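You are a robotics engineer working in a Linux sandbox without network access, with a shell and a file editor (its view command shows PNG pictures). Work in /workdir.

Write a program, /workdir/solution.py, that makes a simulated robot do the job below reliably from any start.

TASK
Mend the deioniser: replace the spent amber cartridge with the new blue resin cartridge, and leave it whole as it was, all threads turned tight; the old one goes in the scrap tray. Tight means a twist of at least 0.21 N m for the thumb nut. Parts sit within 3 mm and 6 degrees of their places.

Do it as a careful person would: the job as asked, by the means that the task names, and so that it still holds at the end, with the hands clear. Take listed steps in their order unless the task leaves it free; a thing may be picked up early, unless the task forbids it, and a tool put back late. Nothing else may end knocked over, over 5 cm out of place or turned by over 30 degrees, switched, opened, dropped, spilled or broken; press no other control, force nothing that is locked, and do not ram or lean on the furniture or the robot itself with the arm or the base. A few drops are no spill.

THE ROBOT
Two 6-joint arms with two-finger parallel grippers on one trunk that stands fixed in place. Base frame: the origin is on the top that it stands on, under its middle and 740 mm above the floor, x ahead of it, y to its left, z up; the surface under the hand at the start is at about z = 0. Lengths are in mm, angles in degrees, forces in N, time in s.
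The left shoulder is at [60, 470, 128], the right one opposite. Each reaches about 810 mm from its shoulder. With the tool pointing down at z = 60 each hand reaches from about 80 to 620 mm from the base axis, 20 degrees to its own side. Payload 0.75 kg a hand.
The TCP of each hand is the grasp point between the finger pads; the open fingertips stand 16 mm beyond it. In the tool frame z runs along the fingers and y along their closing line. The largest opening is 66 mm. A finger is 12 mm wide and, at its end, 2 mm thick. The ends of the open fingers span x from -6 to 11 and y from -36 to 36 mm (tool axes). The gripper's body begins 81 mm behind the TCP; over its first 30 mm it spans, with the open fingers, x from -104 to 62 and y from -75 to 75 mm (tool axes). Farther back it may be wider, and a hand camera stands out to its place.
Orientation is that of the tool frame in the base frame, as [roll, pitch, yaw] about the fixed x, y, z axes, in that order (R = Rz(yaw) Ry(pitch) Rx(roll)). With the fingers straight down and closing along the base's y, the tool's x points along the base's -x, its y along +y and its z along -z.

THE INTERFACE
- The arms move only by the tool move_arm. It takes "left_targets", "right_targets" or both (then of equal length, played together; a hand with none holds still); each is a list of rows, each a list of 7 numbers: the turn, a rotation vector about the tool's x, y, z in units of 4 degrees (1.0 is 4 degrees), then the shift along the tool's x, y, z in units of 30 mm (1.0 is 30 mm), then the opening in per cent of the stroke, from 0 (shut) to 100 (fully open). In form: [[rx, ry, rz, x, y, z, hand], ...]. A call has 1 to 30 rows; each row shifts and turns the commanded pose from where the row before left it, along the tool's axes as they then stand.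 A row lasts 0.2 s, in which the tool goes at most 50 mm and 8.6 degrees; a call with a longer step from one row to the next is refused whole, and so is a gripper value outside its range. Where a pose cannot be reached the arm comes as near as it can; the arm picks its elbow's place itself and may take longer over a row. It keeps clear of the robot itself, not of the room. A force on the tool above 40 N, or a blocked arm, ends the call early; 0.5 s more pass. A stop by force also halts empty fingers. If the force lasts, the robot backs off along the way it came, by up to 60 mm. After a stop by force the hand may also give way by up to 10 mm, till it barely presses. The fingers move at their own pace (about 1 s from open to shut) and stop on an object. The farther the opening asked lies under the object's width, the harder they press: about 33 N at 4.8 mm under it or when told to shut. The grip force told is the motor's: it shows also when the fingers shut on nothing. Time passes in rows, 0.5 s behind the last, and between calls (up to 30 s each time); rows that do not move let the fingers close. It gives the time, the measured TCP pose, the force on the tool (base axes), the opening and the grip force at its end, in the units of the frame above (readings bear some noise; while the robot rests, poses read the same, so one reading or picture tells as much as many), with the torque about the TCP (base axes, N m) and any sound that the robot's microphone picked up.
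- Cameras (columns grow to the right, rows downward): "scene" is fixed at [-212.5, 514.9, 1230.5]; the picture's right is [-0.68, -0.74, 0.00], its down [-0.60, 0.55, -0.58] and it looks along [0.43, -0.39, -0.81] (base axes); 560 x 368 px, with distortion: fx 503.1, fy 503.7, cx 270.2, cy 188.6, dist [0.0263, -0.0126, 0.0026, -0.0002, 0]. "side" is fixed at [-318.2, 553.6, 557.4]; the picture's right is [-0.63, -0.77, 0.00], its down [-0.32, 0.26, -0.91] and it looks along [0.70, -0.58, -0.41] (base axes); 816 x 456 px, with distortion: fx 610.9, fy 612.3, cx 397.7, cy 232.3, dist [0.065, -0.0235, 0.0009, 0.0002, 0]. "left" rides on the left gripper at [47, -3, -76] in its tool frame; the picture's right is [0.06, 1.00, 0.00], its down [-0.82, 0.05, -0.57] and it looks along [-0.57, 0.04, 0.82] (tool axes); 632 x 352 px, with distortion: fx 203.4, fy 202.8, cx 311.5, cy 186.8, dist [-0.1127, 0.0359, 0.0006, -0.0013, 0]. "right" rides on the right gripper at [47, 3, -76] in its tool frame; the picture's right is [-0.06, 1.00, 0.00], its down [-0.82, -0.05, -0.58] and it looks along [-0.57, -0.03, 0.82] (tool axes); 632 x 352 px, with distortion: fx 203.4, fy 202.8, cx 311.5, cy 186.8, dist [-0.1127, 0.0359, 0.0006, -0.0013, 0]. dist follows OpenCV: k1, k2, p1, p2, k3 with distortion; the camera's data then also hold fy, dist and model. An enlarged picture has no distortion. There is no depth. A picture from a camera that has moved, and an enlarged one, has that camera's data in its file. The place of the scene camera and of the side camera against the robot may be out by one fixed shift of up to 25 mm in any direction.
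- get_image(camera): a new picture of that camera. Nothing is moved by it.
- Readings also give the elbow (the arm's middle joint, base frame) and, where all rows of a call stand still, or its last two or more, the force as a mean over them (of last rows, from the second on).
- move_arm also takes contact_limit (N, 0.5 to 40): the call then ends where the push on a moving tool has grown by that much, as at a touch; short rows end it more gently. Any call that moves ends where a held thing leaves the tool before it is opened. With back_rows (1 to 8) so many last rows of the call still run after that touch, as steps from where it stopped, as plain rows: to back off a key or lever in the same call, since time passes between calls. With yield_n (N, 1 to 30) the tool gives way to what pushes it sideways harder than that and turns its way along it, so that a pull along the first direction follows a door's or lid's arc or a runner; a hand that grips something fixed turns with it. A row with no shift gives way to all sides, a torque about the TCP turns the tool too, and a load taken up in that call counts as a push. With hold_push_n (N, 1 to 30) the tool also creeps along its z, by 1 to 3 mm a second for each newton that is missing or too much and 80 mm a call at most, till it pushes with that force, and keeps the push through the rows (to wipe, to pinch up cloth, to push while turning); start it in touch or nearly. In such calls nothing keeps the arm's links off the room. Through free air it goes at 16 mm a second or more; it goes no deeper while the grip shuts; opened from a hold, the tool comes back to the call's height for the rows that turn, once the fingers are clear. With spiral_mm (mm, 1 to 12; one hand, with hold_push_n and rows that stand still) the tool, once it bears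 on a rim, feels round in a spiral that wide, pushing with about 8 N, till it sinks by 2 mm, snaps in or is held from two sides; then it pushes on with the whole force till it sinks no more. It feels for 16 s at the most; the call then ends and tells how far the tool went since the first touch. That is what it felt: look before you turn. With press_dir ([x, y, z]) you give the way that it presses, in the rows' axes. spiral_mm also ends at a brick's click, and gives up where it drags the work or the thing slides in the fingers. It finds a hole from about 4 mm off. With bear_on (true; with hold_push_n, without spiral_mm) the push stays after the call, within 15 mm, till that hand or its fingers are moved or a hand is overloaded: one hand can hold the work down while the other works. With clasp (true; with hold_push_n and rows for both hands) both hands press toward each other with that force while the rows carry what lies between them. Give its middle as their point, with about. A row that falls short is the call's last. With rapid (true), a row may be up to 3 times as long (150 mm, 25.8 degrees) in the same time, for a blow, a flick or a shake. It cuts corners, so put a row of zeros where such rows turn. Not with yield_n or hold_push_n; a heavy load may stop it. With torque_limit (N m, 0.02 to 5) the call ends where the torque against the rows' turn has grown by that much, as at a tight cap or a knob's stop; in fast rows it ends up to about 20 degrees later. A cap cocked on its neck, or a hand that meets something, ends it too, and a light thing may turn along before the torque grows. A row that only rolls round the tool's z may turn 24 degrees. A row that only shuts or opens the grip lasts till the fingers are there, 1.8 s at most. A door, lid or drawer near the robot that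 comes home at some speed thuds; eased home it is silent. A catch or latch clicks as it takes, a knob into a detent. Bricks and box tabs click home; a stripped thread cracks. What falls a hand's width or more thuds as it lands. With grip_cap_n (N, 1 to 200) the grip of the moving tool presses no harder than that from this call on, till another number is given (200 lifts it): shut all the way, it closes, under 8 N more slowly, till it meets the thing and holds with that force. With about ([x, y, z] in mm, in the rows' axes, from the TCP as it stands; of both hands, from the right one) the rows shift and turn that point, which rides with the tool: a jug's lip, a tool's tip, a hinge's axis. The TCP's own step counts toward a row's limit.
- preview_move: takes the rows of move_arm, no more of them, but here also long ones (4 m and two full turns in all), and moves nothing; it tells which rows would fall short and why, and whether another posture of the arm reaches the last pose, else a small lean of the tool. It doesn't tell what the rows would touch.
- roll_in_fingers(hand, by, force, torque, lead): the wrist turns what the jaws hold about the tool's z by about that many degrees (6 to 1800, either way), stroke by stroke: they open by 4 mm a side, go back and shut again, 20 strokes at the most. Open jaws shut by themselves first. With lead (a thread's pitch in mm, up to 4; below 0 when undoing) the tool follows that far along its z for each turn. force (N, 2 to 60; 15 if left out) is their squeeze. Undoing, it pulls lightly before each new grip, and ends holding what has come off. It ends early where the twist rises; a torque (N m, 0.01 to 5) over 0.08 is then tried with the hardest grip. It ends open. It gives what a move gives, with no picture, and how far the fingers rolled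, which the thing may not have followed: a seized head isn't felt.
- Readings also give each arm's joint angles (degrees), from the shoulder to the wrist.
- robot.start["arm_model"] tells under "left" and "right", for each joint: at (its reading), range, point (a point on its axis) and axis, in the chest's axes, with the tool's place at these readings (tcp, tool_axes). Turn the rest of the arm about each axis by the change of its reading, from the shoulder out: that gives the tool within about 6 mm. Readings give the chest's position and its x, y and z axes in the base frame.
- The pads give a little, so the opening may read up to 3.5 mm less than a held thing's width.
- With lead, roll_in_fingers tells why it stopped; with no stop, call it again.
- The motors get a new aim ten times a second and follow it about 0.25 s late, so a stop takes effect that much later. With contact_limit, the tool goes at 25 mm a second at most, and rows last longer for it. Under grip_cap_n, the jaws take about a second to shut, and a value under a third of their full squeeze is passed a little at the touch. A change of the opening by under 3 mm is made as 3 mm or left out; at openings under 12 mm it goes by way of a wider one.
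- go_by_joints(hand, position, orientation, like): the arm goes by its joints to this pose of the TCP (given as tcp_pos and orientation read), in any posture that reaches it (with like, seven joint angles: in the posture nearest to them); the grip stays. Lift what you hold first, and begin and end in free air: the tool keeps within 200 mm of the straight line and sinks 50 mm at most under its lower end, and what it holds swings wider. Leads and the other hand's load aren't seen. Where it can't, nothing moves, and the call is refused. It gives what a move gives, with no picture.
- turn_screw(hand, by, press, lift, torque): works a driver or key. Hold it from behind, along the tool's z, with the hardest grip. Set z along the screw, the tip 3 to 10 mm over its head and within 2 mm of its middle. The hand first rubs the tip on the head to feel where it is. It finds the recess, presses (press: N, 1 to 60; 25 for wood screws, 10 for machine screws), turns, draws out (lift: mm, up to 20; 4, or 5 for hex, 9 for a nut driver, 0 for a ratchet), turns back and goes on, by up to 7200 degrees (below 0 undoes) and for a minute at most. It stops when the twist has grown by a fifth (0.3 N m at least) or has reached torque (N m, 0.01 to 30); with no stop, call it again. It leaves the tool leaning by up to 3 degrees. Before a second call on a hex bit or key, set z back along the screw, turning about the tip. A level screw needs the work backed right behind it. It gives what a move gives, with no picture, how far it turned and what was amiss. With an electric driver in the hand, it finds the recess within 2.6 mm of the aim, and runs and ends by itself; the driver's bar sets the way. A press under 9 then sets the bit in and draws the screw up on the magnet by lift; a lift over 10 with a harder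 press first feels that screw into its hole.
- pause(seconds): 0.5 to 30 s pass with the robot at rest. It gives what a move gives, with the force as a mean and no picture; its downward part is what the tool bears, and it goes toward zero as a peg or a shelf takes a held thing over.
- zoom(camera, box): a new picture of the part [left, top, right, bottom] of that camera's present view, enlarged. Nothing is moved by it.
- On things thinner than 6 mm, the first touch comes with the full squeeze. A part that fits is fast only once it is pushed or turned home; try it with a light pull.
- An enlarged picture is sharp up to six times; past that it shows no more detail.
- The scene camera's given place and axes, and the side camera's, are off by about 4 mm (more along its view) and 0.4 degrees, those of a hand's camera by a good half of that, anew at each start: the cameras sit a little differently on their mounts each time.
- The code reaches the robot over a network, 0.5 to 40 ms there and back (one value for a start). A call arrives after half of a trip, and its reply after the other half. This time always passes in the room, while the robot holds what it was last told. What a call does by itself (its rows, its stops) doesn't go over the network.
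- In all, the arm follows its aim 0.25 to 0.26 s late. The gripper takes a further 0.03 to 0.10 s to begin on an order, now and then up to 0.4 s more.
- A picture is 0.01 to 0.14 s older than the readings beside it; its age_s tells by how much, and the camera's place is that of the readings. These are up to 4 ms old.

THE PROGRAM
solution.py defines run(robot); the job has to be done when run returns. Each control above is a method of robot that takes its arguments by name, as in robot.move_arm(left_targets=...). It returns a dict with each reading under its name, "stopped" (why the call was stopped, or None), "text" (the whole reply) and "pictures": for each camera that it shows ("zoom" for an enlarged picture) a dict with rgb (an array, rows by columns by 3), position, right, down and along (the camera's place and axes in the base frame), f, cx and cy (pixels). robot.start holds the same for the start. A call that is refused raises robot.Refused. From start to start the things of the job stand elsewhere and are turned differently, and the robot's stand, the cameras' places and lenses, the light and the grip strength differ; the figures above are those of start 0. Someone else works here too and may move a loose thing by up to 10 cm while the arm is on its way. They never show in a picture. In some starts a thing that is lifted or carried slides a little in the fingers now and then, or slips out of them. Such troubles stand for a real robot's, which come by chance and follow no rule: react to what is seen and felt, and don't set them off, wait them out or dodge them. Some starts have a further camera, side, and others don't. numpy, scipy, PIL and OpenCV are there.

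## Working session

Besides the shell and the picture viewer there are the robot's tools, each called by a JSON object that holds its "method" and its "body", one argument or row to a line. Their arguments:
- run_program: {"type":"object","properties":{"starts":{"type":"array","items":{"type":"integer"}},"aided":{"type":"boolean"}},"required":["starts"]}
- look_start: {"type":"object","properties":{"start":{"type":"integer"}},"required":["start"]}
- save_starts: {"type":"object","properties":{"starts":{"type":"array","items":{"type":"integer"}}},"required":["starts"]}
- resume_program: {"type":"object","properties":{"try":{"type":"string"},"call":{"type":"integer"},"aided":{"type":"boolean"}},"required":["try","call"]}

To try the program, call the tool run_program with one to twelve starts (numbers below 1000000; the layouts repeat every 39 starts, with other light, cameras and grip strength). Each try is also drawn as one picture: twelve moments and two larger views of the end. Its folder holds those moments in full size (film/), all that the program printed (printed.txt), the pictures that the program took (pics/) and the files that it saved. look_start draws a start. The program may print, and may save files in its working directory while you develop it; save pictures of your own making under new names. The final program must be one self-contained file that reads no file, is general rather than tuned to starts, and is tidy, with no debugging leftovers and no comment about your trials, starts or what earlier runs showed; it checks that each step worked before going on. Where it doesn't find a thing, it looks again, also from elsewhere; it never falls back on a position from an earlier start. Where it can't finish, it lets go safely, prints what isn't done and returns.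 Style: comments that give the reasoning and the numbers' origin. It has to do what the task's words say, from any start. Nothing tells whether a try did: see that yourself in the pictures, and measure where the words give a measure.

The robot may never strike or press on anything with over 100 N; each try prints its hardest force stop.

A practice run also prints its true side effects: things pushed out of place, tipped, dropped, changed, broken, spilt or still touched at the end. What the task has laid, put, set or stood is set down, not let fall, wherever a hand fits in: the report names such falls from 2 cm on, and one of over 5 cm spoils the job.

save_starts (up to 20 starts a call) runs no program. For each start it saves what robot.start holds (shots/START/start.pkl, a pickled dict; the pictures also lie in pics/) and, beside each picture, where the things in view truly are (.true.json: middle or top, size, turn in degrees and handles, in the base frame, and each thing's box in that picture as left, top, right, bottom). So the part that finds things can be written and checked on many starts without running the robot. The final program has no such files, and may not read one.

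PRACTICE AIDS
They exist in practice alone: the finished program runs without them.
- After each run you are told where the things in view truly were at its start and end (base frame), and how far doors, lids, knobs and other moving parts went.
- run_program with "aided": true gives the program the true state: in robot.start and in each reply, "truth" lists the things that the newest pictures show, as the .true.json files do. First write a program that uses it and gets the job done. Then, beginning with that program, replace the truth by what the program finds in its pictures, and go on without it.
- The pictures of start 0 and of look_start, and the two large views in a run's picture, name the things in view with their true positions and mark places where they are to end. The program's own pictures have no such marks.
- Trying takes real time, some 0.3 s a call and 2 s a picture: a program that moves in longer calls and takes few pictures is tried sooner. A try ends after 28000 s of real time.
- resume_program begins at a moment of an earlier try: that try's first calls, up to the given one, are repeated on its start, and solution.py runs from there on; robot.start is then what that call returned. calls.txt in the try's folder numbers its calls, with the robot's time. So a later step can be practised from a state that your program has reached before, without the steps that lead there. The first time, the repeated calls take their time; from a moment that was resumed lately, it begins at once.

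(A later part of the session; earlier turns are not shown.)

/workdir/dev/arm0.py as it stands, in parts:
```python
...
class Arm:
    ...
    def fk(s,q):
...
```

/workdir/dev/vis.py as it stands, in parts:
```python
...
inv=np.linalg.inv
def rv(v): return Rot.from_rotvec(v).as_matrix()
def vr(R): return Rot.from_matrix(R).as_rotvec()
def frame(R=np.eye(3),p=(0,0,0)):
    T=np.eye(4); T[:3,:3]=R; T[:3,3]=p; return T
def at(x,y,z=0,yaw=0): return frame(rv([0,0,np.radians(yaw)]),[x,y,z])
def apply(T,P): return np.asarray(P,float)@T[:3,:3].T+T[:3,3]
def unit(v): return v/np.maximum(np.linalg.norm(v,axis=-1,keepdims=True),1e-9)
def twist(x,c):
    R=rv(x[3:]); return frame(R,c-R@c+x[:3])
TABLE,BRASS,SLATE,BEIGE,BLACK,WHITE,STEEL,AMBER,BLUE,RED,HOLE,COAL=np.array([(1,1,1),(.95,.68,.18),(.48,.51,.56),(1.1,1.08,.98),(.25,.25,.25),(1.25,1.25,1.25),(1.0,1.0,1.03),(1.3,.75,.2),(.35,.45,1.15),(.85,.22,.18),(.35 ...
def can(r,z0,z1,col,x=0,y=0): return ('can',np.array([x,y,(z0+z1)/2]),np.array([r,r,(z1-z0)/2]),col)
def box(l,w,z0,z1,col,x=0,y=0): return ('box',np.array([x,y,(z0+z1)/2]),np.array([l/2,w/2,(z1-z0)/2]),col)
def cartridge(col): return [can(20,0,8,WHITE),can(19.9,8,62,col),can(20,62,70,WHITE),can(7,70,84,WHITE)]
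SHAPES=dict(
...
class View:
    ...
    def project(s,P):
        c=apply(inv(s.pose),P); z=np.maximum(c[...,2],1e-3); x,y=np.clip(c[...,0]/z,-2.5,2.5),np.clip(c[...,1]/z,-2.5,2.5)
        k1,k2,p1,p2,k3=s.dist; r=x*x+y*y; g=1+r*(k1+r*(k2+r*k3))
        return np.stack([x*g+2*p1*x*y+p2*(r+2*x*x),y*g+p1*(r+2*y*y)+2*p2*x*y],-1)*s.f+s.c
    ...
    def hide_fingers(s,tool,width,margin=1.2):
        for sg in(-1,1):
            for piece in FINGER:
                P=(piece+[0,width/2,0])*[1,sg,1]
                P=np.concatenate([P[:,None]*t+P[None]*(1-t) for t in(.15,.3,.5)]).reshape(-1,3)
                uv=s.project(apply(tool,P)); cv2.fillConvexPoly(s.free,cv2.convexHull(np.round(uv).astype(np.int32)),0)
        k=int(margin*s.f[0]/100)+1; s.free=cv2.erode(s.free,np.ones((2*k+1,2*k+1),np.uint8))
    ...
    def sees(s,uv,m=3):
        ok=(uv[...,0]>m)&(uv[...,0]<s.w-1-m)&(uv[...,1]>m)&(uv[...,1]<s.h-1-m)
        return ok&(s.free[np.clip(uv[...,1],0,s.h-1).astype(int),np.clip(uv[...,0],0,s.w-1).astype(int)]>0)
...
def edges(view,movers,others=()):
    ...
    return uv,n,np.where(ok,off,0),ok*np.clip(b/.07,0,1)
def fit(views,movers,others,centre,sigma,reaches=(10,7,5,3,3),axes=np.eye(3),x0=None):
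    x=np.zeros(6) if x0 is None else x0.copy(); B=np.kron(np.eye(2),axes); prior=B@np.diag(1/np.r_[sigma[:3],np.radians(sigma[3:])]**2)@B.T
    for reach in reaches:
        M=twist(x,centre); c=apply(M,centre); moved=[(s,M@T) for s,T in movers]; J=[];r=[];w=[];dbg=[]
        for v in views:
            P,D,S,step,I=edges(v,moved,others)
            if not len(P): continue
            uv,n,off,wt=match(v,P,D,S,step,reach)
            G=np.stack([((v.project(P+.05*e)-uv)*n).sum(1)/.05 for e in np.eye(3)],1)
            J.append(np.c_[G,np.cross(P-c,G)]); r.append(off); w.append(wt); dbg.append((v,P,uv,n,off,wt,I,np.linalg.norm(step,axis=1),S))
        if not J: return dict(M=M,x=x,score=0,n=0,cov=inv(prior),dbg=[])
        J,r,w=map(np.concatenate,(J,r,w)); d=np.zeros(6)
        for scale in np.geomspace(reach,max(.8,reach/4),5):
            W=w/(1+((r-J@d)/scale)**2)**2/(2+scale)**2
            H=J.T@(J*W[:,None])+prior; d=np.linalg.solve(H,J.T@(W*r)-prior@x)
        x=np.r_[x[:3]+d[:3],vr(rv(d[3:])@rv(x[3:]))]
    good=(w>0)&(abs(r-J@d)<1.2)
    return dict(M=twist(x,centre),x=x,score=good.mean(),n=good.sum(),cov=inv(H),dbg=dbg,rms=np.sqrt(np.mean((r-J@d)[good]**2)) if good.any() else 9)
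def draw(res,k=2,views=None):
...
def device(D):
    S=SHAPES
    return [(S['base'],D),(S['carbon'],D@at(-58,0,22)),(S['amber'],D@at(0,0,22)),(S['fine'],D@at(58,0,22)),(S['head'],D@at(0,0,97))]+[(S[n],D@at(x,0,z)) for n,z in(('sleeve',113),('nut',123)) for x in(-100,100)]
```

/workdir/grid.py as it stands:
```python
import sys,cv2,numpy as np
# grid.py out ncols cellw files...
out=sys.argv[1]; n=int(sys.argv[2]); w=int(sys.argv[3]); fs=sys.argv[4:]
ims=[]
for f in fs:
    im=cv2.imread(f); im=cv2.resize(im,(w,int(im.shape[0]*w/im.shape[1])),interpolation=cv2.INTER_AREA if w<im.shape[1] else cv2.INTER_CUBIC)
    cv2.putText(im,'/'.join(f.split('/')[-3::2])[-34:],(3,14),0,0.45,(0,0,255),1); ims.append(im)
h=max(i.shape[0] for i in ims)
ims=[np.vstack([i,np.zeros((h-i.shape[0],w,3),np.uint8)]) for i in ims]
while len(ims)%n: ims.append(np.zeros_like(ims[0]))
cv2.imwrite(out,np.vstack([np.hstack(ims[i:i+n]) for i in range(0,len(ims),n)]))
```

View /workdir/v/g.png

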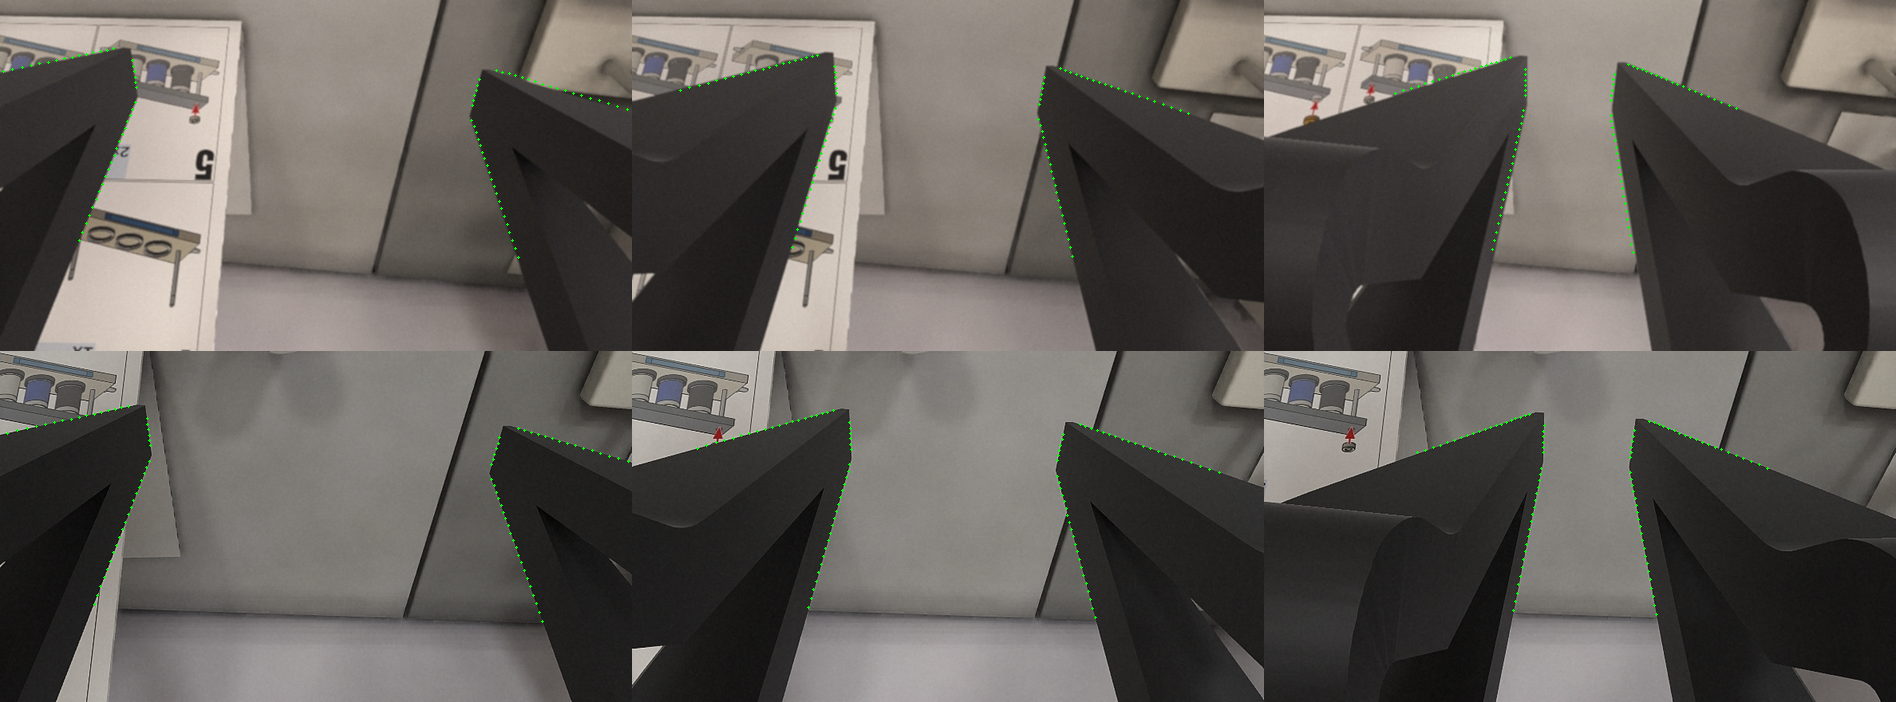

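```bash
cd /workdir; python3 - <<'E'
s=open('dev/vis.py').read()
a=s.index('def cartridge'); b=s.index('OPP=')
s=s[:a]+'''def cartridge(col): return [can(20,0,11,WHITE),can(19.95,11,59.4,col),can(20,59.4,69.5,WHITE),can(6.95,69.5,83.2,WHITE)]
SHAPES=dict(
 base=[box(239.2,83.9,1,22,BEIGE)]+[can(3.9,22,134,STEEL,x) for x in(-100,100)]+[can(24.15,22,32.1,BLACK,x) for x in(-58,0,58)],
 carbon=cartridge(COAL),fine=cartridge(WHITE),amber=cartridge(AMBER),blue=cartridge(BLUE),
 head=[box(229.6,41.6,.4,16,SLATE)],sleeve=[can(9.8,0,9.8,WHITE)],nut=[can(8.5,0,5.3,BRASS),can(14.95,5.3,16,BRASS),can(4.2,15.9,16.02,HOLE)],seal=[can(13.5,0,5,RED)])
FINGER=[np.array([(x,y,z) for x,z,ys in piece for y in ys],float) for piece in (
  [(8.6,17.1,(0,2)),(-1.2,17.1,(0,2)),(19,-36,(5,26)),(19,-55,(6,26)),(-27,-53,(6.5,24))],
  [(19,-36,(6,24)),(27,-42,(6,25)),(30,-62,(6,26)),(-27,-53,(6.5,24)),(-30,-70,(7,24)),(19,-72,(6,24))])]
'''+s[b:]
s=s.replace("def fit(views,movers,others,centre,sigma,reaches=(10,7,5,3,3),axes=np.eye(3),x0=None):","""def fit(views,movers,others,*a,**k):
    return align(views,lambda v,M:edges(v,[(s,M@T) for s,T in movers],others),*a,**k)
def finger_edges(v,M):
    P=[];D=[];I=[]
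    for sg in(-1,1):
        G=(np.array([(15,16.3,-15),(8.6,1.9,17.1),(8,-.07,17.1),(-1.15,-.14,17.05),(-12.6,3.06,-14.4)])+[0,v.width/2,0])*[1,sg,1]
        for a,b,t in((1,0,np.linspace(.05,.9,20)),(2,3,np.linspace(.2,.8,6)),(3,4,np.linspace(.05,.95,20))):
            P.append(G[a]+(G[b]-G[a])*t[:,None]); D.append(np.tile(unit(G[b]-G[a]),(len(t),1))); I.append(np.tile([2,sg*(v.width/2+4),2],(len(t),1)))
    P,D,I=map(np.concatenate,(P,D,I)); P=apply(M,P); I=apply(M,I); D=D@M[:3,:3].T
    S=unit(np.cross(D,P-v.pose[:3,3])); S*=np.sign(((P-I)*S).sum(1))[:,None]; k=v.sees(v.project(P))
    return P[k],D[k],S[k],np.tile([.6,0,0],(k.sum(),1)),np.zeros(k.sum(),int)
def align(views,marks,centre,sigma,reaches=(10,7,5,3,3),axes=np.eye(3),x0=None):""")
s=s.replace(" moved=[(s,M@T) for s,T in movers];","").replace("P,D,S,step,I=edges(v,moved,others)","P,D,S,step,I=marks(v,M)")
open('dev/vis.py','w').write(s)
E
cat > dev/t2.py <<'E'
import sys,pickle,time; sys.path.insert(0,'dev')
from vis import *
import arm0
from scipy.optimize import least_squares
np.set_printoptions(precision=2,suppress=True,linewidth=200)
def calib(pics):
    vs=[]
    for p,T,w in pics:
        v=View(p); v.pose=inv(T)@v.pose; v.width=w; vs.append(v)
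    r=align(vs,finger_edges,np.array([47,-3,-75.]),np.array([2.5,2.5,2.5,1,1,1]),(20,14,8,5,3,3)); return r
for s in (1,3,4,6):
    r=calib([(d['zoom'],d['T'],d['w']) for d in pickle.load(open(f'runs/008_start{s}/data.pkl','rb'))]); print(s,r['x'][:3],np.degrees(r['x'][3:]),r['score'],r['rms'],np.sqrt(np.diag(r['cov']))*[1,1,1,57,57,57])
for run in ('006_start0','006_start5'):
    data=pickle.load(open(f'runs/{run}/data.pkl','rb'))
    r=calib([(p,d['T'],d['w']) for d in data[:2] for p in [d['pic']]+d['zooms']]); print(run,r['x'][:3],np.degrees(r['x'][3:]),r['score'],r['rms']); Cc=inv(r['M'])
    class R: start=pickle.load(open(f'shots/{run.split("start")[1]}/start.pkl','rb'))
    A=arm0.Arm(R); L=[]
    for i,d in enumerate(data):
        v=View(d['pic']); vs=[v]+[View(z,v.grey) for z in d['zooms']]
        for u in vs: u.pose=d['T']@Cc@inv(d['T'])@u.pose; u.hide_fingers(d['T'],d['w'])
        c=d['T'][:3,3]; sg=np.array([8,8,8,4,4,4.])
        r=fit(vs[:1],device(d['D']),[],c,sg,(16,12,8,5)); r=fit(vs,device(d['D']),[],c,sg,(6,4,3,3),x0=r['x'])
        L.append((d,-r['x'],r['cov'],r['score']))
    def pred(x,d):
        T,J=A.fk(d['q']); Rt=d['T'][:3,:3]; p=d['T'][:3,3]-d['D'][:3,3]
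        return J@np.radians(x[:6])+np.r_[x[6:9]+np.cross(np.radians(x[9:12]),p),np.radians(x[9:12])]+np.r_[Rt@x[12:15],Rt@np.radians(x[15:18])]
    pri=np.r_[[.5]*6,[.2]*3,[.5]*3,[1]*3,[1]*3]
    rr=least_squares(lambda x:np.concatenate([np.linalg.cholesky(inv(c+np.diag([.3,.3,.3,.002,.002,.002])**2)).T@(e-pred(x,d)) for d,e,c,_ in L]+[x*pri]),np.zeros(18),loss='soft_l1')
    print(rr.x.reshape(6,3).tolist().__repr__() if 0 else rr.x)
    for i,(d,e,c,sc) in enumerate(L):
        k=np.array([1,1,1,57.3,57.3,57.3]); print(i,e*k,(e-pred(rr.x,d))*k,'%.2f'%sc,np.sqrt(np.diag(c))*k)
E
python3 dev/t2.py
```

```text
1 [-0.23  0.73  2.06] [0.22 0.15 0.03] 0.6492537313432836 0.5163937957937449 [0.49 0.79 0.41 0.37 0.37 0.27]
3 [ 0.32  2.71 -0.42] [-0.04  0.08 -0.08] 0.981203007518797 0.17531967376338498 [0.38 0.49 0.31 0.24 0.28 0.17]
4 [-1.46  0.07  1.01] [-0.57  0.11 -0.15] 0.9138576779026217 0.5192785163105352 [0.44 0.56 0.36 0.27 0.33 0.19]
6 [ 0.5  -1.65 -0.77] [-0.31 -0.2  -0.08] 0.9624060150375939 0.5418158802472659 [0.44 0.56 0.35 0.27 0.32 0.19]
006_start0 [-3.45  0.64 -0.54] [-0.2  -0.36  0.1 ] 0.9573170731707317 0.40320059282717896
[ 0.18  0.03 -0.31 -1.09  1.32  1.52  2.16 -1.92  0.1   0.03  0.02 -0.53 -0.51  0.48 -0.9  -0.19 -0.38 -0.33]
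0 [ 2.26  2.3   2.74  1.68 -0.66  1.26] [-0.33 -0.5   0.29  0.07 -0.11  0.01] 0.80 [0.58 1.05 0.36 0.32 0.19 0.11]
1 [ 2.38  2.2   2.38  1.65 -0.51  1.09] [-0.11 -0.28 -0.04  0.04 -0.01 -0.03] 0.92 [0.31 0.79 0.23 0.3  0.12 0.07]
2 [ 2.5   2.07  2.75  2.25 -0.51  0.63] [ 0.01 -0.26  0.04  0.06  0.04 -0.04] 0.96 [0.31 0.84 0.23 0.37 0.16 0.06]
3 [ 1.84  3.37  4.6   2.31 -1.14  0.07] [-1.28  0.6   1.83 -0.19 -0.51 -0.03] 0.99 [2.14 4.36 2.74 1.44 0.78 0.29]
4 [ 2.39  1.92  2.38  1.24 -0.66  1.22] [-0.5  -0.27 -0.11  0.11 -0.1   0.03] 0.79 [0.4  0.68 0.21 0.3  0.24 0.12]
5 [ 2.79  2.19  2.45  1.64 -0.08  0.95] [ 0.2  -0.05 -0.06  0.05  0.05 -0.03] 0.78 [0.4  0.25 0.69 0.19 0.19 0.13]
6 [ 2.81  2.2   2.41  1.63 -0.04  0.89] [ 0.17  0.04 -0.06  0.07  0.07 -0.02] 0.78 [0.32 0.17 0.55 0.16 0.19 0.13]
7 [2.11 2.41 2.27 1.94 0.13 0.88] [-0.11 -0.06 -0.19  0.11  0.05 -0.02] 0.84 [0.34 0.26 0.62 0.24 0.19 0.22]
8 [1.78 2.89 2.3  1.43 0.52 0.79] [ 0.09  0.46 -0.16 -0.46  0.12 -0.11] 0.94 [0.22 0.52 0.57 0.79 0.3  0.3 ]
9 [2.75 1.24 2.17 1.38 0.04 0.93] [ 0.06 -0.37 -0.3   0.13  0.07  0.04] 0.78 [0.27 0.36 0.65 0.33 0.21 0.3 ]
10 [2.56 1.4  2.9  1.12 0.29 0.96] [0.19 0.21 0.41 0.06 0.06 0.06] 0.83 [0.19 0.27 0.52 0.18 0.17 0.15]
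11 [ 3.09  3.02  3.09  0.73 -0.01  0.95] [ 0.5   1.51  0.61 -0.37  0.2   0.04] 0.99 [0.74 2.46 0.67 0.65 0.24 0.12]
12 [ 1.65  1.39  3.07  2.22 -0.14  0.94] [-0.25 -1.35  0.61  0.28 -0.1   0.02] 0.96 [0.73 2.39 0.76 0.73 0.28 0.15]
13 [ 1.49  2.82  2.51  1.77 -0.37  1.07] [-0.21 -0.03  0.08 -0.11 -0.    0.11] 0.83 [0.17 0.24 0.48 0.19 0.17 0.15]
14 [ 2.57  3.06  1.98  1.77 -0.53  0.95] [ 0.35  0.16 -0.45 -0.04  0.16 -0.01] 0.79 [0.29 0.22 0.55 0.27 0.2  0.23]
15 [ 2.76  2.5   2.28  1.51 -0.84  0.95] [ 0.13 -0.06 -0.15 -0.02  0.03 -0.  ] 0.79 [0.23 0.19 0.46 0.14 0.12 0.1 ]
16 [ 2.65  1.95  2.34  1.19 -0.77  0.97] [-0.04 -0.09 -0.08 -0.03  0.03  0.02] 0.81 [0.22 0.34 0.55 0.2  0.17 0.17]
17 [ 2.86  2.61  2.46  1.55 -0.86  1.05] [ 0.24 -0.04 -0.03  0.    0.04  0.02] 0.81 [0.29 0.28 0.61 0.18 0.15 0.11]
18 [ 2.47  3.59  2.04  1.32 -1.68  1.09] [-1.14  0.42 -0.5  -0.12 -0.57  0.09] 0.66 [1.34 1.09 1.07 0.33 0.4  0.23]
19 [ 2.69  3.18  1.6   1.5  -1.64  1.15] [-1.53 -0.26 -0.99 -0.02 -0.75  0.15] 0.71 [1.59 1.62 0.83 0.45 0.5  0.31]
20 [ 2.53  3.7   2.    1.47 -0.65  1.01] [-0.82  0.42 -0.61 -0.13 -0.36 -0.03] 0.72 [1.61 0.73 1.12 0.27 0.46 0.27]
21 [2.21 1.93 2.4  0.75 0.44 1.1 ] [ 0.01  0.97 -0.17 -0.31  0.03  0.12] 0.68 [1.03 1.63 1.52 0.45 0.37 0.39]
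22 [ 2.05  1.97  2.48  1.66 -0.46  1.02] [-0.09  0.01  0.05  0.04 -0.05 -0.03] 0.94 [0.33 0.88 0.24 0.38 0.17 0.06]
23 [ 2.24  2.52  2.93  1.74 -0.71  1.26] [-0.4  -0.22  0.38  0.11 -0.14  0.04] 0.80 [0.55 1.02 0.35 0.32 0.19 0.11]
006_start5 [-0.96  0.83  0.99] [-0.02  0.11  0.05] 0.9467455621301775 0.18875866945225075
[ 0.14  0.37 -0.    1.69 -2.19 -3.38 -2.2   2.25  2.64 -0.27 -0.22  1.   -0.09  0.39 -1.17 -0.21  0.02  0.5 ]
0 [-5.98 -7.07  2.08 -2.38  0.78 -3.23] [ 0.13 -0.37  0.39  0.13  0.02 -0.03] 0.83 [0.97 0.67 0.37 0.21 0.29 0.11]
1 [-5.71 -6.57  1.79 -2.54  0.76 -2.99] [ 0.15  0.04  0.16  0.03  0.05 -0.06] 0.89 [0.62 0.38 0.22 0.15 0.24 0.08]
2 [-2.4  -5.73  4.41 -3.16 -0.98 -1.97] [ 0.18  0.09  0.19 -0.01  0.   -0.05] 0.96 [0.84 0.51 0.22 0.24 0.37 0.07]
3 [ 0.34 -5.08  5.47 -3.07 -1.59 -0.66] [ 0.28 -0.25  0.17  0.11  0.2   0.13] 0.98 [4.28 3.2  3.2  1.04 1.37 0.36]
4 [-7.14 -6.42 -1.12 -1.87  1.95 -3.07] [-0.02 -0.17 -0.32  0.07  0.06 -0.04] 0.78 [0.46 0.32 0.2  0.15 0.2  0.09]
5 [-9.17 -7.03  1.43 -2.28  1.37 -2.85] [-0.13  0.08 -0.02 -0.06  0.03 -0.05] 0.79 [0.22 0.4  0.62 0.18 0.16 0.12]
6 [-8.89 -7.06  1.28 -2.28  1.36 -2.7 ] [ 0.   -0.02 -0.27 -0.07  0.08 -0.03] 0.79 [0.19 0.32 0.52 0.18 0.15 0.14]
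7 [-9.05 -7.02  1.57 -2.46  1.44 -2.64] [-0.2   0.28 -0.03 -0.06  0.18  0.01] 0.85 [0.17 0.33 0.51 0.16 0.18 0.14]
8 [-9.03 -7.01  1.46 -2.46  1.42 -2.63] [-0.18  0.3  -0.13 -0.06  0.16  0.01] 0.84 [0.17 0.33 0.51 0.16 0.17 0.14]
9 [-2.81  2.9   1.   -1.77  0.86 -1.98] [ 5.32 10.03 -0.54  0.42 -0.1   0.67] 0.11 [0.76 0.86 2.22 0.76 0.48 0.64]
10 [-6.43 -0.18  0.58  2.28 -0.91 -1.01] [ 1.59  7.23 -1.01  4.6  -1.76  1.63] 0.13 [1.17 2.1  3.36 1.38 1.14 1.  ]
11 [ 2.45  2.88  1.26 -0.99 -0.87  2.11] [ 9.21 10.04 -0.18  1.31 -1.76  4.78] 0.07 [5.09 4.24 6.04 1.48 2.08 1.25]
12 [-7.59 -7.38  1.33 -2.14  1.26 -2.59] [-0.12 -0.29 -0.12  0.29 -0.05  0.07] 0.76 [0.86 0.64 0.38 0.22 0.28 0.23]
13 [-7.48 -7.49  1.35 -2.14  1.28 -2.57] [-0.01 -0.41 -0.1   0.29 -0.03  0.09] 0.77 [0.86 0.62 0.37 0.21 0.28 0.23]
14 [-6.63 -7.27  1.33 -2.14  1.29 -2.44] [ 0.66 -0.45 -0.14  0.13  0.02  0.21] 0.82 [1.05 1.3  0.66 0.45 0.34 0.33]
15 [-6.56 -7.97  1.76 -2.11  1.16 -2.41] [ 0.45 -1.23  0.28  0.07  0.03  0.25] 0.83 [0.37 0.59 0.38 0.22 0.14 0.16]
16 [-7.12 -7.55  1.78 -2.34  1.12 -2.65] [-0.38 -0.66  0.31 -0.13  0.14  0.  ] 0.72 [0.48 0.55 0.52 0.25 0.21 0.17]
17 [-6.98 -7.43  1.38 -2.26  1.2  -2.62] [ 0.15 -0.62  0.   -0.06 -0.01  0.15] 0.83 [0.4  0.62 0.41 0.23 0.14 0.17]
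18 [-8.51 -6.99  1.14 -1.95  1.61 -2.79] [ 0.41 -0.19 -0.03 -0.1  -0.   -0.02] 0.80 [2.21 3.19 2.07 0.73 0.66 0.61]
19 [-10.46  -5.6    0.94  -2.26   2.01  -2.92] [ 0.9   0.76 -0.32 -0.68  0.21 -0.11] 0.67 [1.36 1.53 1.46 0.48 0.38 0.35]
20 [-0.44  1.14 -0.47  1.01  0.41  0.21] [12.91  6.92 -2.    2.47 -1.45  3.2 ] 0.15 [7.2  7.05 7.68 2.39 2.19 3.47]
21 [ 0.97  1.39 -1.26 -0.05 -1.68 -0.14] [ 9.08  9.72 -3.19  2.49 -1.89  3.18] 0.17 [5.62 4.49 5.5  1.26 1.33 1.15]
22 [-6.97 -6.98  1.92 -2.71  0.4  -2.84] [-0.72 -0.1   0.2  -0.23 -0.15 -0.01] 0.98 [0.39 0.36 0.73 0.22 0.3  0.13]
23 [ 0.38  1.89  0.44  0.63 -0.18 -0.28] [ 8.82  9.11 -1.11  2.89 -1.28  2.89] 0.06 [4.1  3.66 7.22 1.6  1.47 2.48]
```

```bash
cd /workdir; cat > dev/rob.py <<'E'
from vis import *
import pickle,os,time
np.set_printoptions(precision=2,suppress=True,linewidth=200)
DOWN=np.diag([-1.,1,-1])
def down(p,yaw,tilt=0): return frame(rv([0,0,np.radians(yaw)])@DOWN@rv([0,np.radians(tilt),0]),p)
def gap(A,B): return np.r_[A[:3,3]-B[:3,3],vr(A[:3,:3]@B[:3,:3].T)]
def nudge(T,t): return frame(rv(t[3:])@T[:3,:3],T[:3,3]+t[:3])
def skew(v): return np.cross(np.eye(3),v)
K6=np.array([1,1,1,57.3,57.3,57.3])
JOINTS=[0,1,3,4,5,6]
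class Arm:
    def __init__(s,robot):
        s.robot=robot; s.m=robot.start['arm_model']['left']; s.chest=np.array(robot.start['chest position'])
        s.take(robot.start); s.cmd=s.read.copy(); s.open=100; s.mount=np.eye(4); s.grey=None
        d=np.radians
        s.sig=np.r_[d([.5,.6,.6,2.5,2.5,2.5]),d([.3,.3,.3]),1.5,d([.2,.2]),.5,.5,1,d([.3,.3,.3]),.4,.4,.4,d([.12,.12,.12]),40,40,d(10)]
        s.x=np.zeros(len(s.sig)); s.P=np.diag(s.sig**2); s.D0=None
    def take(s,r):
        s.r=r; T=frame(Rot.from_euler('xyz',r['left_orientation'],degrees=True).as_matrix(),r['left_tcp_pos'])
        if hasattr(s,'x'):
            g=gap(T,s.read); k=np.exp(-np.linalg.norm(g[:3])/150-np.linalg.norm(g[3:])/1.5); i=slice(18,24)
            s.x[i]*=k; s.P[i]*=k; s.P[:,i]*=k; s.P[i,i]+=np.diag(s.sig[i]**2)*(1-k*k)
        s.read=T; s.q=np.radians(r['left_joint angles'])[JOINTS]; s.width=r['left_grip_width']; s.force=np.array(r.get('left_mean force',r['left_wrist_force'])); s.torque=np.array(r['left_wrist_torque'])
        return r
    def fk(s,q):
        m=s.m; G=np.eye(4); ax=[];pt=[]
        for j,a in zip(JOINTS,q):
            u=unit(np.array(m['axis'][j])); p=m['point'][j]+s.chest
            ax.append(G[:3,:3]@u); pt.append(apply(G,p)); R=rv(u*(a-np.radians(m['at'][j]))); G=G@frame(R,p-R@p)
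        T=G@frame(Rot.from_matrix(np.array(m['tool_axes']).T).as_matrix(),m['tcp']+s.chest); ax=np.array(ax); pt=np.array(pt)
        return T,np.c_[np.cross(ax,T[:3,3]-pt),ax].T,pt
    def ik(s,T,q=None):
        q=s.q.copy() if q is None else q.copy()
        for _ in range(40):
            F,J,_=s.fk(q); e=gap(T,F); d=np.linalg.solve(J,e); q+=d*min(1,.3/(abs(d).max()+1e-9))
            if abs(d).max()<1e-5: break
        return q
    def true(s,read=None,q=None,x=None):
        read=s.read if read is None else read; q=s.q if q is None else q; x=s.x if x is None else x
        F,J,_=s.fk(q); dq=x[:6].copy(); dq[[1,2,4]]+=x[6:9]*(J[2,[1,2,4]]-[-300,-250,0])/300
        T=twist(np.r_[0,0,x[9:12],0],np.array([280.,200,0]))@s.fk(q+dq)[0]@inv(F)@read@twist(x[12:18],np.zeros(3))
        return nudge(T,x[18:24])
    def device(s,x=None):
        x=s.x if x is None else x
        return nudge(s.D0,np.r_[x[24:26],0,0,0,x[26]])
    def aim(s,T):
        A=T.copy(); q=None
        for _ in range(3): q=s.ik(A,q); A=A@inv(s.true(A,q))@T
        return A
    def play(s,poses,**k):
        rows=[]; c=s.cmd
        for T in poses:
            D=inv(c)@T; rows.append([*np.degrees(vr(D[:3,:3]))/4,*D[:3,3]/30,s.open]); c=T
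        r=s.take(s.robot.move_arm(left_targets=np.array(rows).tolist(),**k)); s.cmd=s.read.copy() if r['stopped'] else c.copy()
        return r
    def line(s,A,step=35,turn=7,**k):
        g=gap(A,s.cmd); n=int(max(1,np.ceil(max(np.linalg.norm(g[:3])/step,np.degrees(np.linalg.norm(g[3:]))/turn))))
        P=[nudge(s.cmd,g*i/n) for i in range(1,n+1)]
        for i in range(0,n,30):
            r=s.play(P[i:i+30],**k)
            if r['stopped']: break
        return r
    def go(s,T,**k): return s.line(s.aim(T),**k)
    def settle(s,T,tol=.5,tries=5,verbose=True):
        A=s.aim(T); J=s.fk(s.ik(A))[1]
        way=np.sign(np.linalg.solve(J,[0,0,-1,0,0,0])); way[[0,3,5]]=1
        back=J@(way*np.radians([-.9,-1.3,-1.2,-.8,-.9,-1.2])); lead=getattr(s,'lead',np.zeros(6))
        for i in range(tries):
            C=nudge(A,lead)
            if i==0: s.line(nudge(C,back)); s.play([C,C])
            else: s.play([nudge(C,back)]*2+[C,C])
            e=gap(A,s.read); lead=lead+e*(1 if i==0 else .7)
            if verbose: print('  settle',e*K6)
            if np.linalg.norm(e[:2])<tol and abs(e[2])<2*tol: break
        s.lead=lead
    def grip(s,mm,**k):
        s.open=float(np.clip(mm/.66,0,100)); s.play([s.cmd],**k); return s.play([s.cmd]*2)
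    def view(s,box=None):
        p=s.robot.get_image(camera='left')['pictures']['left'] if box is None else s.robot.zoom(camera='left',box=[int(b) for b in box])['pictures']['zoom']
        v=View(p,None if box is None else s.grey); s.grey=v.grey; v.local=s.mount@inv(s.read)@v.pose; v.width=s.width; v.pose=v.local; return v
    def calibrate(s):
        vs=[]
        for w in(30,66): s.grip(w); vs+=[s.view()]*(w==30)+[s.view([200,120,430,248])]
        r=align(vs,finger_edges,np.array([47,-3,-75.]),np.array([2.5,2.5,2.5,.3,.3,.3]),(20,14,8,5,3,3)); s.mount=inv(r['M'])@s.mount; print('mount',r['x']*K6,r['score'])
    def look(s,boxes=(None,)):
        vs=[s.view(b) for b in boxes]
        for v in vs: v.hide_fingers(np.eye(4),s.width); v.pose=s.true()@v.local
        return vs
    def fix(s,vs,parts,others=(),reaches=(8,5,3,3),tag=''):
        T=s.true(); c=T[:3,3]; D=s.device()
        def seen(x): M=T@inv(s.true(x=x))@s.device(x)@inv(D); return np.r_[apply(M,c)-c,vr(M[:3,:3])]
        H=np.array([seen(s.x+e*1e-3*s.sig)/(1e-3*sg) for e,sg in zip(np.eye(len(s.x)),s.sig)]).T
        C=H@s.P@H.T; r=fit(vs,[(a,D@b) for a,b in parts],others,c,C,reaches)
        print('fix',tag,r['x']*K6,'sc %.2f %d'%(r['score'],r['n']),np.sqrt(np.diag(r['cov']))*K6)
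        if r['score']>.4:
            K=s.P@H.T@inv(C); s.x=s.x+K@r['x']; s.P=s.P-K@(C-r['cov'])@K.T
            for v in vs: v.pose=s.true()@v.local
        s.nfix=getattr(s,'nfix',0)+1; cv2.imwrite('fix%02d.jpg'%s.nfix,np.hstack([a[:700] for a in draw(r)]))
        return r
    def save(s,name):
        pickle.dump({k:v for k,v in s.__dict__.items() if k!='robot'},open(name,'wb'))
    @staticmethod
    def load(robot,name):
        a=Arm.__new__(Arm); a.__dict__=pickle.load(open(name,'rb')); a.robot=robot; return a
    def show(s,tag=''):
        r=s.r; T=s.true(); print(tag,'t',r['t'],'dev',apply(inv(s.device()),T[:3,3]),'tilt',T[:2,2]*57.3,'q7 %.1f'%np.degrees(s.q[5]),'F',s.force,'M',s.torque,'w',s.width,r['left_gripper_force'],r['stopped'],[l for l in r['text'].split('\n') if not l.startswith(('left_','right_','chest','t:','left joints'))])
def truth(robot,names=('thumb nut',)):
    r=robot.get_image(camera='scene'); return [(t['name'][:9],t['centre'],t['yaw'],t['tilt']) for t in r['truth'] if t['name'] in names]
def peek(robot,P,rad=60,cams=('scene','side')):
    for cam in cams:
        v=View(robot.get_image(camera=cam)['pictures'][cam]); c=v.project(np.array(P)); k=rad*v.f[0]/np.linalg.norm(P-v.pose[:3,3])
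        try: robot.zoom(camera=cam,box=[int(max(0,c[0]-k)),int(max(0,c[1]-k*.6)),int(min(v.w,c[0]+k)),int(min(v.h,c[1]+k*.6))])
        except robot.Refused: pass
E
python3 - <<'E'
s=open('/workdir/dev/vis.py').read()
s=s.replace("prior=B@np.diag(1/np.r_[sigma[:3],np.radians(sigma[3:])]**2)@B.T","prior=inv(sigma) if np.ndim(sigma)==2 else B@np.diag(1/np.r_[sigma[:3],np.radians(sigma[3:])]**2)@B.T")
open('/workdir/dev/vis.py','w').write(s)
E
cat > solution.py <<'E'
import sys; sys.path.insert(0,'/workdir/dev')
from rob import *
def run(robot):
    a=Arm(robot)
    tr={t['name']:t for t in robot.start['truth']}
    b=tr['deioniser base']; a.D0=at(*b['centre'][:2],0,b['yaw']); yaw=b['yaw']; parts=device(np.eye(4))
    a.calibrate()
    for (x,y,z,yw,tl) in [(0,10,240,0,0),(0,20,200,0,20),(100,0,175,30,0),(-100,0,175,-60,0),(-100,0,175,0,0)]:
        a.go(down(apply(a.device(),[x,y,z]),yaw+90+yw,tl)); a.play([a.cmd]*2)
        a.fix(a.look(),parts,reaches=(16,12,8,5,3))
    for i in range(4):
        a.settle(down(apply(a.device(),[-100+i*3,0,170]),yaw+90),tol=.2,tries=4)
    a.settle(down(apply(a.device(),[-100,0,165]),yaw+90))
    a.fix(a.look([None,[200,60,430,190]]),parts); a.show()
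    a.grip(46)
    for z in (155,148,143): a.line(nudge(a.aim(down(apply(a.device(),[-100,0,z]),yaw+90)),a.lead)); a.show()
    a.fix(a.look([None,[200,100,430,230]]),parts); a.show()
    peek(robot,apply(a.device(),[-100,0,135]))
    a.save('arm.pkl'); print('SAVED',a.r['t'])
    for i in range(3):
        r=a.take(robot.roll_in_fingers(hand='left',by=-360,force=20,lead=-1.25)); a.cmd=a.read.copy(); a.show('roll'); print(truth(robot))
    a.look([None,[200,100,430,230]])
    peek(robot,apply(a.device(),[-100,0,135]))
E
```

```text
(no output)
```

{"method": "run_program", "body": {
  "starts": [0],
  "aided": true
}}

```text
start 0: the program ran to its end; ended at 136 s after 74 calls; force stops 0; side effects: di nut0 is still touched; picture: runs/009_start0/film.png
truly, at the start (base frame, mm): deioniser base middle [277.0, 216.0, 67.0], turned -105.0 degrees; carbon cartridge middle [292.0, 272.0, 64.0], turned -105.0 degrees; blue resin cartridge middle [445.0, 102.0, 42.0], turned -34.0 degrees; fine filter cartridge middle [262.0, 160.0, 64.0], turned -105.0 degrees; deioniser head middle [277.0, 216.0, 105.0], turned -105.0 degrees; pressure sleeve middle [302.0, 313.0, 118.0], turned -105.0 degrees; pressure sleeve middle [252.0, 119.0, 118.0], turned -105.0 degrees; thumb nut middle [302.0, 313.0, 131.0], turned -105.0 degrees; thumb nut middle [252.0, 119.0, 131.0], turned -105.0 degrees; spent amber cartridge middle [277.0, 216.0, 64.0], turned -105.0 degrees; spent tray top [336.0, -62.0, 4.0], turned -101.0 degrees; sealing ring middle [265.0, -430.0, 16.0], turned -90.0 degrees; sonde body middle [390.0, -430.0, 38.0], turned -90.0 degrees; seal rest middle [265.0, -430.0, 7.0], turned -90.0 degrees; battery middle [298.0, -305.0, 30.0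], turned -90.0 degrees; battery middle [252.0, -305.0, 30.0], turned -90.0 degrees
truly, at the end (base frame, mm): deioniser base middle [277.0, 216.0, 67.0], turned -105.0 degrees; carbon cartridge middle [292.0, 272.0, 64.0], turned -105.0 degrees; blue resin cartridge middle [445.0, 102.0, 42.0], turned -34.0 degrees; fine filter cartridge middle [262.0, 160.0, 64.0], turned -105.0 degrees; deioniser head middle [277.0, 216.0, 105.0], turned -104.0 degrees; pressure sleeve middle [302.0, 313.0, 118.0], turned -104.0 degrees; pressure sleeve middle [252.0, 119.0, 118.0], turned -104.0 degrees; thumb nut middle [302.0, 313.0, 131.0], turned 25.0 degrees; thumb nut middle [252.0, 119.0, 131.0], turned -105.0 degrees; spent amber cartridge middle [277.0, 216.0, 64.0], turned -105.0 degrees; spent tray top [336.0, -62.0, 4.0], turned -101.0 degrees; sealing ring middle [265.0, -430.0, 16.0], turned -90.0 degrees; sonde body middle [390.0, -430.0, 38.0], turned -90.0 degrees; seal rest middle [265.0, -430.0, 7.0], turned -90.0 degrees; battery middle [298.0, -305.0, 30.0], turned -90.0 degrees; battery middle [252.0, -305.0, 30.0], turned -90.0 degrees
 -0.11 -0.21]
  settle [-0.2  -0.63  1.09  0.    0.05  0.2 ]
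  settle [-0.3   0.67 -1.21  0.07 -0.07 -0.2 ]
  settle [ 0.21 -0.65  0.19  0.06  0.26  0.19]
  settle [-0.89 -0.25 -0.41  0.14 -0.18  0.1 ]
  settle [ 1.51  0.25  0.59 -0.08 -0.22 -0.11]
  settle [-0.99  1.15 -1.01 -0.03 -0.03 -0.21]
  settle [-0.09 -1.17  1.29 -0.07  0.21  0.09]
  settle [-0.89  0.73 -0.61  0.04 -0.14  0.09]
  settle [ 1.41  1.13  0.49 -0.15 -0.08 -0.31]
  settle [-1.09 -0.07 -0.31 -0.03 -0.01  0.09]
  settle [ 0.16  1.01 -0.2  -0.11 -0.03  0.11]
  settle [ 0.66 -0.79 -0.3   0.27 -0.14  0.11]
  settle [-0.64 -0.69 -0.4  -0.02 -0.05 -0.29]
  settle [ 0.56 -0.69  1.    0.07  0.23  0.31]
  settle [ 0.36  0.31 -0.9  -0.11 -0.03  0.01]
fix  [-0.03  0.23  0.41  0.03 -0.12 -0.01] sc 0.78 501 [0.19 0.11 0.32 0.1  0.11 0.09]
 t 48.0 dev [-99.41  -0.18 165.49] tilt [-0.14  0.09] q7 16.0 F [1.3 0.9 2. ] M [ 0.08  0.06 -0.09] w 66.0 0.0 None []
 t 50.8 dev [-98.97  -0.86 155.69] tilt [-0.05  0.05] q7 16.0 F [1.2 0.7 1.8] M [ 0.05  0.01 -0.04] w 46.0 0.0 None []
 t 51.5 dev [-98.51   0.74 148.48] tilt [-0.05  0.04] q7 16.0 F [-0.1  0.1  1.7] M [ 0.08  0.05 -0.05] w 46.0 0.1 None []
 t 52.2 dev [-98.69   0.39 143.29] tilt [-0.05  0.04] q7 16.0 F [0.4 0.7 3.2] M [ 0.08  0.05 -0.04] w 46.0 0.0 None []
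fix  [-0.07 -0.2  -0.03  0.   -0.02 -0.02] sc 0.73 437 [0.13 0.07 0.21 0.09 0.11 0.08]
 t 52.2 dev [-98.9    0.41 143.32] tilt [-0.07  0.04] q7 16.0 F [0.4 0.7 3.2] M [ 0.08  0.05 -0.04] w 46.0 0.0 None []
SAVED 52.2
roll t 132.1 dev [-98.47   0.28 158.14] tilt [0.84 0.  ] q7 -32.5 F [ 0.15 -0.3   1.02] M [-0.01 -0.06  0.01] w 0.0 26.1 the grip shut on nothing ['fingers rolled: -132.0', 'strokes: 4', 'stopped: the grip shut on nothing']
[('thumb nut', [302.0, 313.0, 131.0], 25.0, 0), ('thumb nut', [252.0, 119.0, 131.0], -105.0, 0)]
roll t 134.1 dev [-98.56   0.17 157.94] tilt [0.85 0.01] q7 -32.5 F [ 0.21 -0.29  0.87] M [0.02 0.03 0.03] w 0.0 25.6 the jaws are shut, and hold nothing ['fingers rolled: 0.0', 'strokes: 0', 'stopped: the jaws are shut, and hold nothing']
[('thumb nut', [302.0, 313.0, 131.0], 25.0, 0), ('thumb nut', [252.0, 119.0, 131.0], -105.0, 0)]
roll t 136.2 dev [-98.56   0.17 157.94] tilt [0.85 0.01] q7 -32.5 F [ 0.49 -0.25  1.7 ] M [ 0.   -0.05 -0.01] w 0.0 25.3 the jaws are shut, and hold nothing ['fingers rolled: 0.0', 'strokes: 0', 'stopped: the jaws are shut, and hold nothing']
[('thumb nut', [302.0, 313.0, 131.0], 25.0, 0), ('thumb nut', [252.0, 119.0, 131.0], -105.0, 0)]
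```

```bash
cd /workdir; d=$(ls -d runs/* | tail -1); cat $d/printed.txt; python3 grid.py v/g.png 3 640 $(ls $d/pics/*zoom.png | tail -6)
```

```text
mount [-4.22  0.81 -0.78 -0.03 -0.02  0.16] 1.0
fix  [-2.48 -4.02 -2.99 -1.14  0.31 -1.03] sc 0.92 217 [1.17 2.62 0.84 0.89 0.41 0.24]
fix  [-0.22  0.39  0.09 -0.41  0.06  0.08] sc 0.96 247 [0.6  1.65 0.51 0.71 0.29 0.13]
fix  [ 1.23  0.01  0.06 -0.05 -0.08 -0.04] sc 0.86 217 [0.54 0.43 0.79 0.37 0.24 0.16]
fix  [ 0.35  1.46  0.05 -0.16 -0.17 -0.04] sc 0.88 175 [0.43 0.48 0.76 0.23 0.3  0.16]
fix  [ 0.07 -0.29 -0.24 -0.03 -0.    0.04] sc 0.74 204 [0.38 0.32 0.59 0.18 0.2  0.12]
  settle [-1.7  -0.62 -3.22  0.2   0.71  0.4 ]
  settle [-1.2   0.68  0.58  0.13  0.11 -0.2 ]
  settle [ 0.7  -0.12  0.48 -0.15 -0.13 -0.1 ]
  settle [-0.2  -0.72  0.08 -0.09  0.07 -0.1 ]
  settle [ 0.5  -1.33 -0.71  0.07 -0.07 -0.  ]
  settle [-0.2   0.67 -0.71 -0.15 -0.11 -0.21]
  settle [-0.2  -0.63  1.09  0.    0.05  0.2 ]
  settle [-0.3   0.67 -1.21  0.07 -0.07 -0.2 ]
  settle [ 0.21 -0.65  0.19  0.06  0.26  0.19]
  settle [-0.89 -0.25 -0.41  0.14 -0.18  0.1 ]
  settle [ 1.51  0.25  0.59 -0.08 -0.22 -0.11]
  settle [-0.99  1.15 -1.01 -0.03 -0.03 -0.21]
  settle [-0.09 -1.17  1.29 -0.07  0.21  0.09]
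  settle [-0.89  0.73 -0.61  0.04 -0.14  0.09]
  settle [ 1.41  1.13  0.49 -0.15 -0.08 -0.31]
  settle [-1.09 -0.07 -0.31 -0.03 -0.01  0.09]
  settle [ 0.16  1.01 -0.2  -0.11 -0.03  0.11]
  settle [ 0.66 -0.79 -0.3   0.27 -0.14  0.11]
  settle [-0.64 -0.69 -0.4  -0.02 -0.05 -0.29]
  settle [ 0.56 -0.69  1.    0.07  0.23  0.31]
  settle [ 0.36  0.31 -0.9  -0.11 -0.03  0.01]
fix  [-0.03  0.23  0.41  0.03 -0.12 -0.01] sc 0.78 501 [0.19 0.11 0.32 0.1  0.11 0.09]
 t 48.0 dev [-99.41  -0.18 165.49] tilt [-0.14  0.09] q7 16.0 F [1.3 0.9 2. ] M [ 0.08  0.06 -0.09] w 66.0 0.0 None []
 t 50.8 dev [-98.97  -0.86 155.69] tilt [-0.05  0.05] q7 16.0 F [1.2 0.7 1.8] M [ 0.05  0.01 -0.04] w 46.0 0.0 None []
 t 51.5 dev [-98.51   0.74 148.48] tilt [-0.05  0.04] q7 16.0 F [-0.1  0.1  1.7] M [ 0.08  0.05 -0.05] w 46.0 0.1 None []
 t 52.2 dev [-98.69   0.39 143.29] tilt [-0.05  0.04] q7 16.0 F [0.4 0.7 3.2] M [ 0.08  0.05 -0.04] w 46.0 0.0 None []
fix  [-0.07 -0.2  -0.03  0.   -0.02 -0.02] sc 0.73 437 [0.13 0.07 0.21 0.09 0.11 0.08]
 t 52.2 dev [-98.9    0.41 143.32] tilt [-0.07  0.04] q7 16.0 F [0.4 0.7 3.2] M [ 0.08  0.05 -0.04] w 46.0 0.0 None []
SAVED 52.2
roll t 132.1 dev [-98.47   0.28 158.14] tilt [0.84 0.  ] q7 -32.5 F [ 0.15 -0.3   1.02] M [-0.01 -0.06  0.01] w 0.0 26.1 the grip shut on nothing ['fingers rolled: -132.0', 'strokes: 4', 'stopped: the grip shut on nothing']
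[('thumb nut', [302.0, 313.0, 131.0], 25.0, 0), ('thumb nut', [252.0, 119.0, 131.0], -105.0, 0)]
roll t 134.1 dev [-98.56   0.17 157.94] tilt [0.85 0.01] q7 -32.5 F [ 0.21 -0.29  0.87] M [0.02 0.03 0.03] w 0.0 25.6 the jaws are shut, and hold nothing ['fingers rolled: 0.0', 'strokes: 0', 'stopped: the jaws are shut, and hold nothing']
[('thumb nut', [302.0, 313.0, 131.0], 25.0, 0), ('thumb nut', [252.0, 119.0, 131.0], -105.0, 0)]
roll t 136.2 dev [-98.56   0.17 157.94] tilt [0.85 0.01] q7 -32.5 F [ 0.49 -0.25  1.7 ] M [ 0.   -0.05 -0.01] w 0.0 25.3 the jaws are shut, and hold nothing ['fingers rolled: 0.0', 'strokes: 0', 'stopped: the jaws are shut, and hold nothing']
[('thumb nut', [302.0, 313.0, 131.0], 25.0, 0), ('thumb nut', [252.0, 119.0, 131.0], -105.0, 0)]
```

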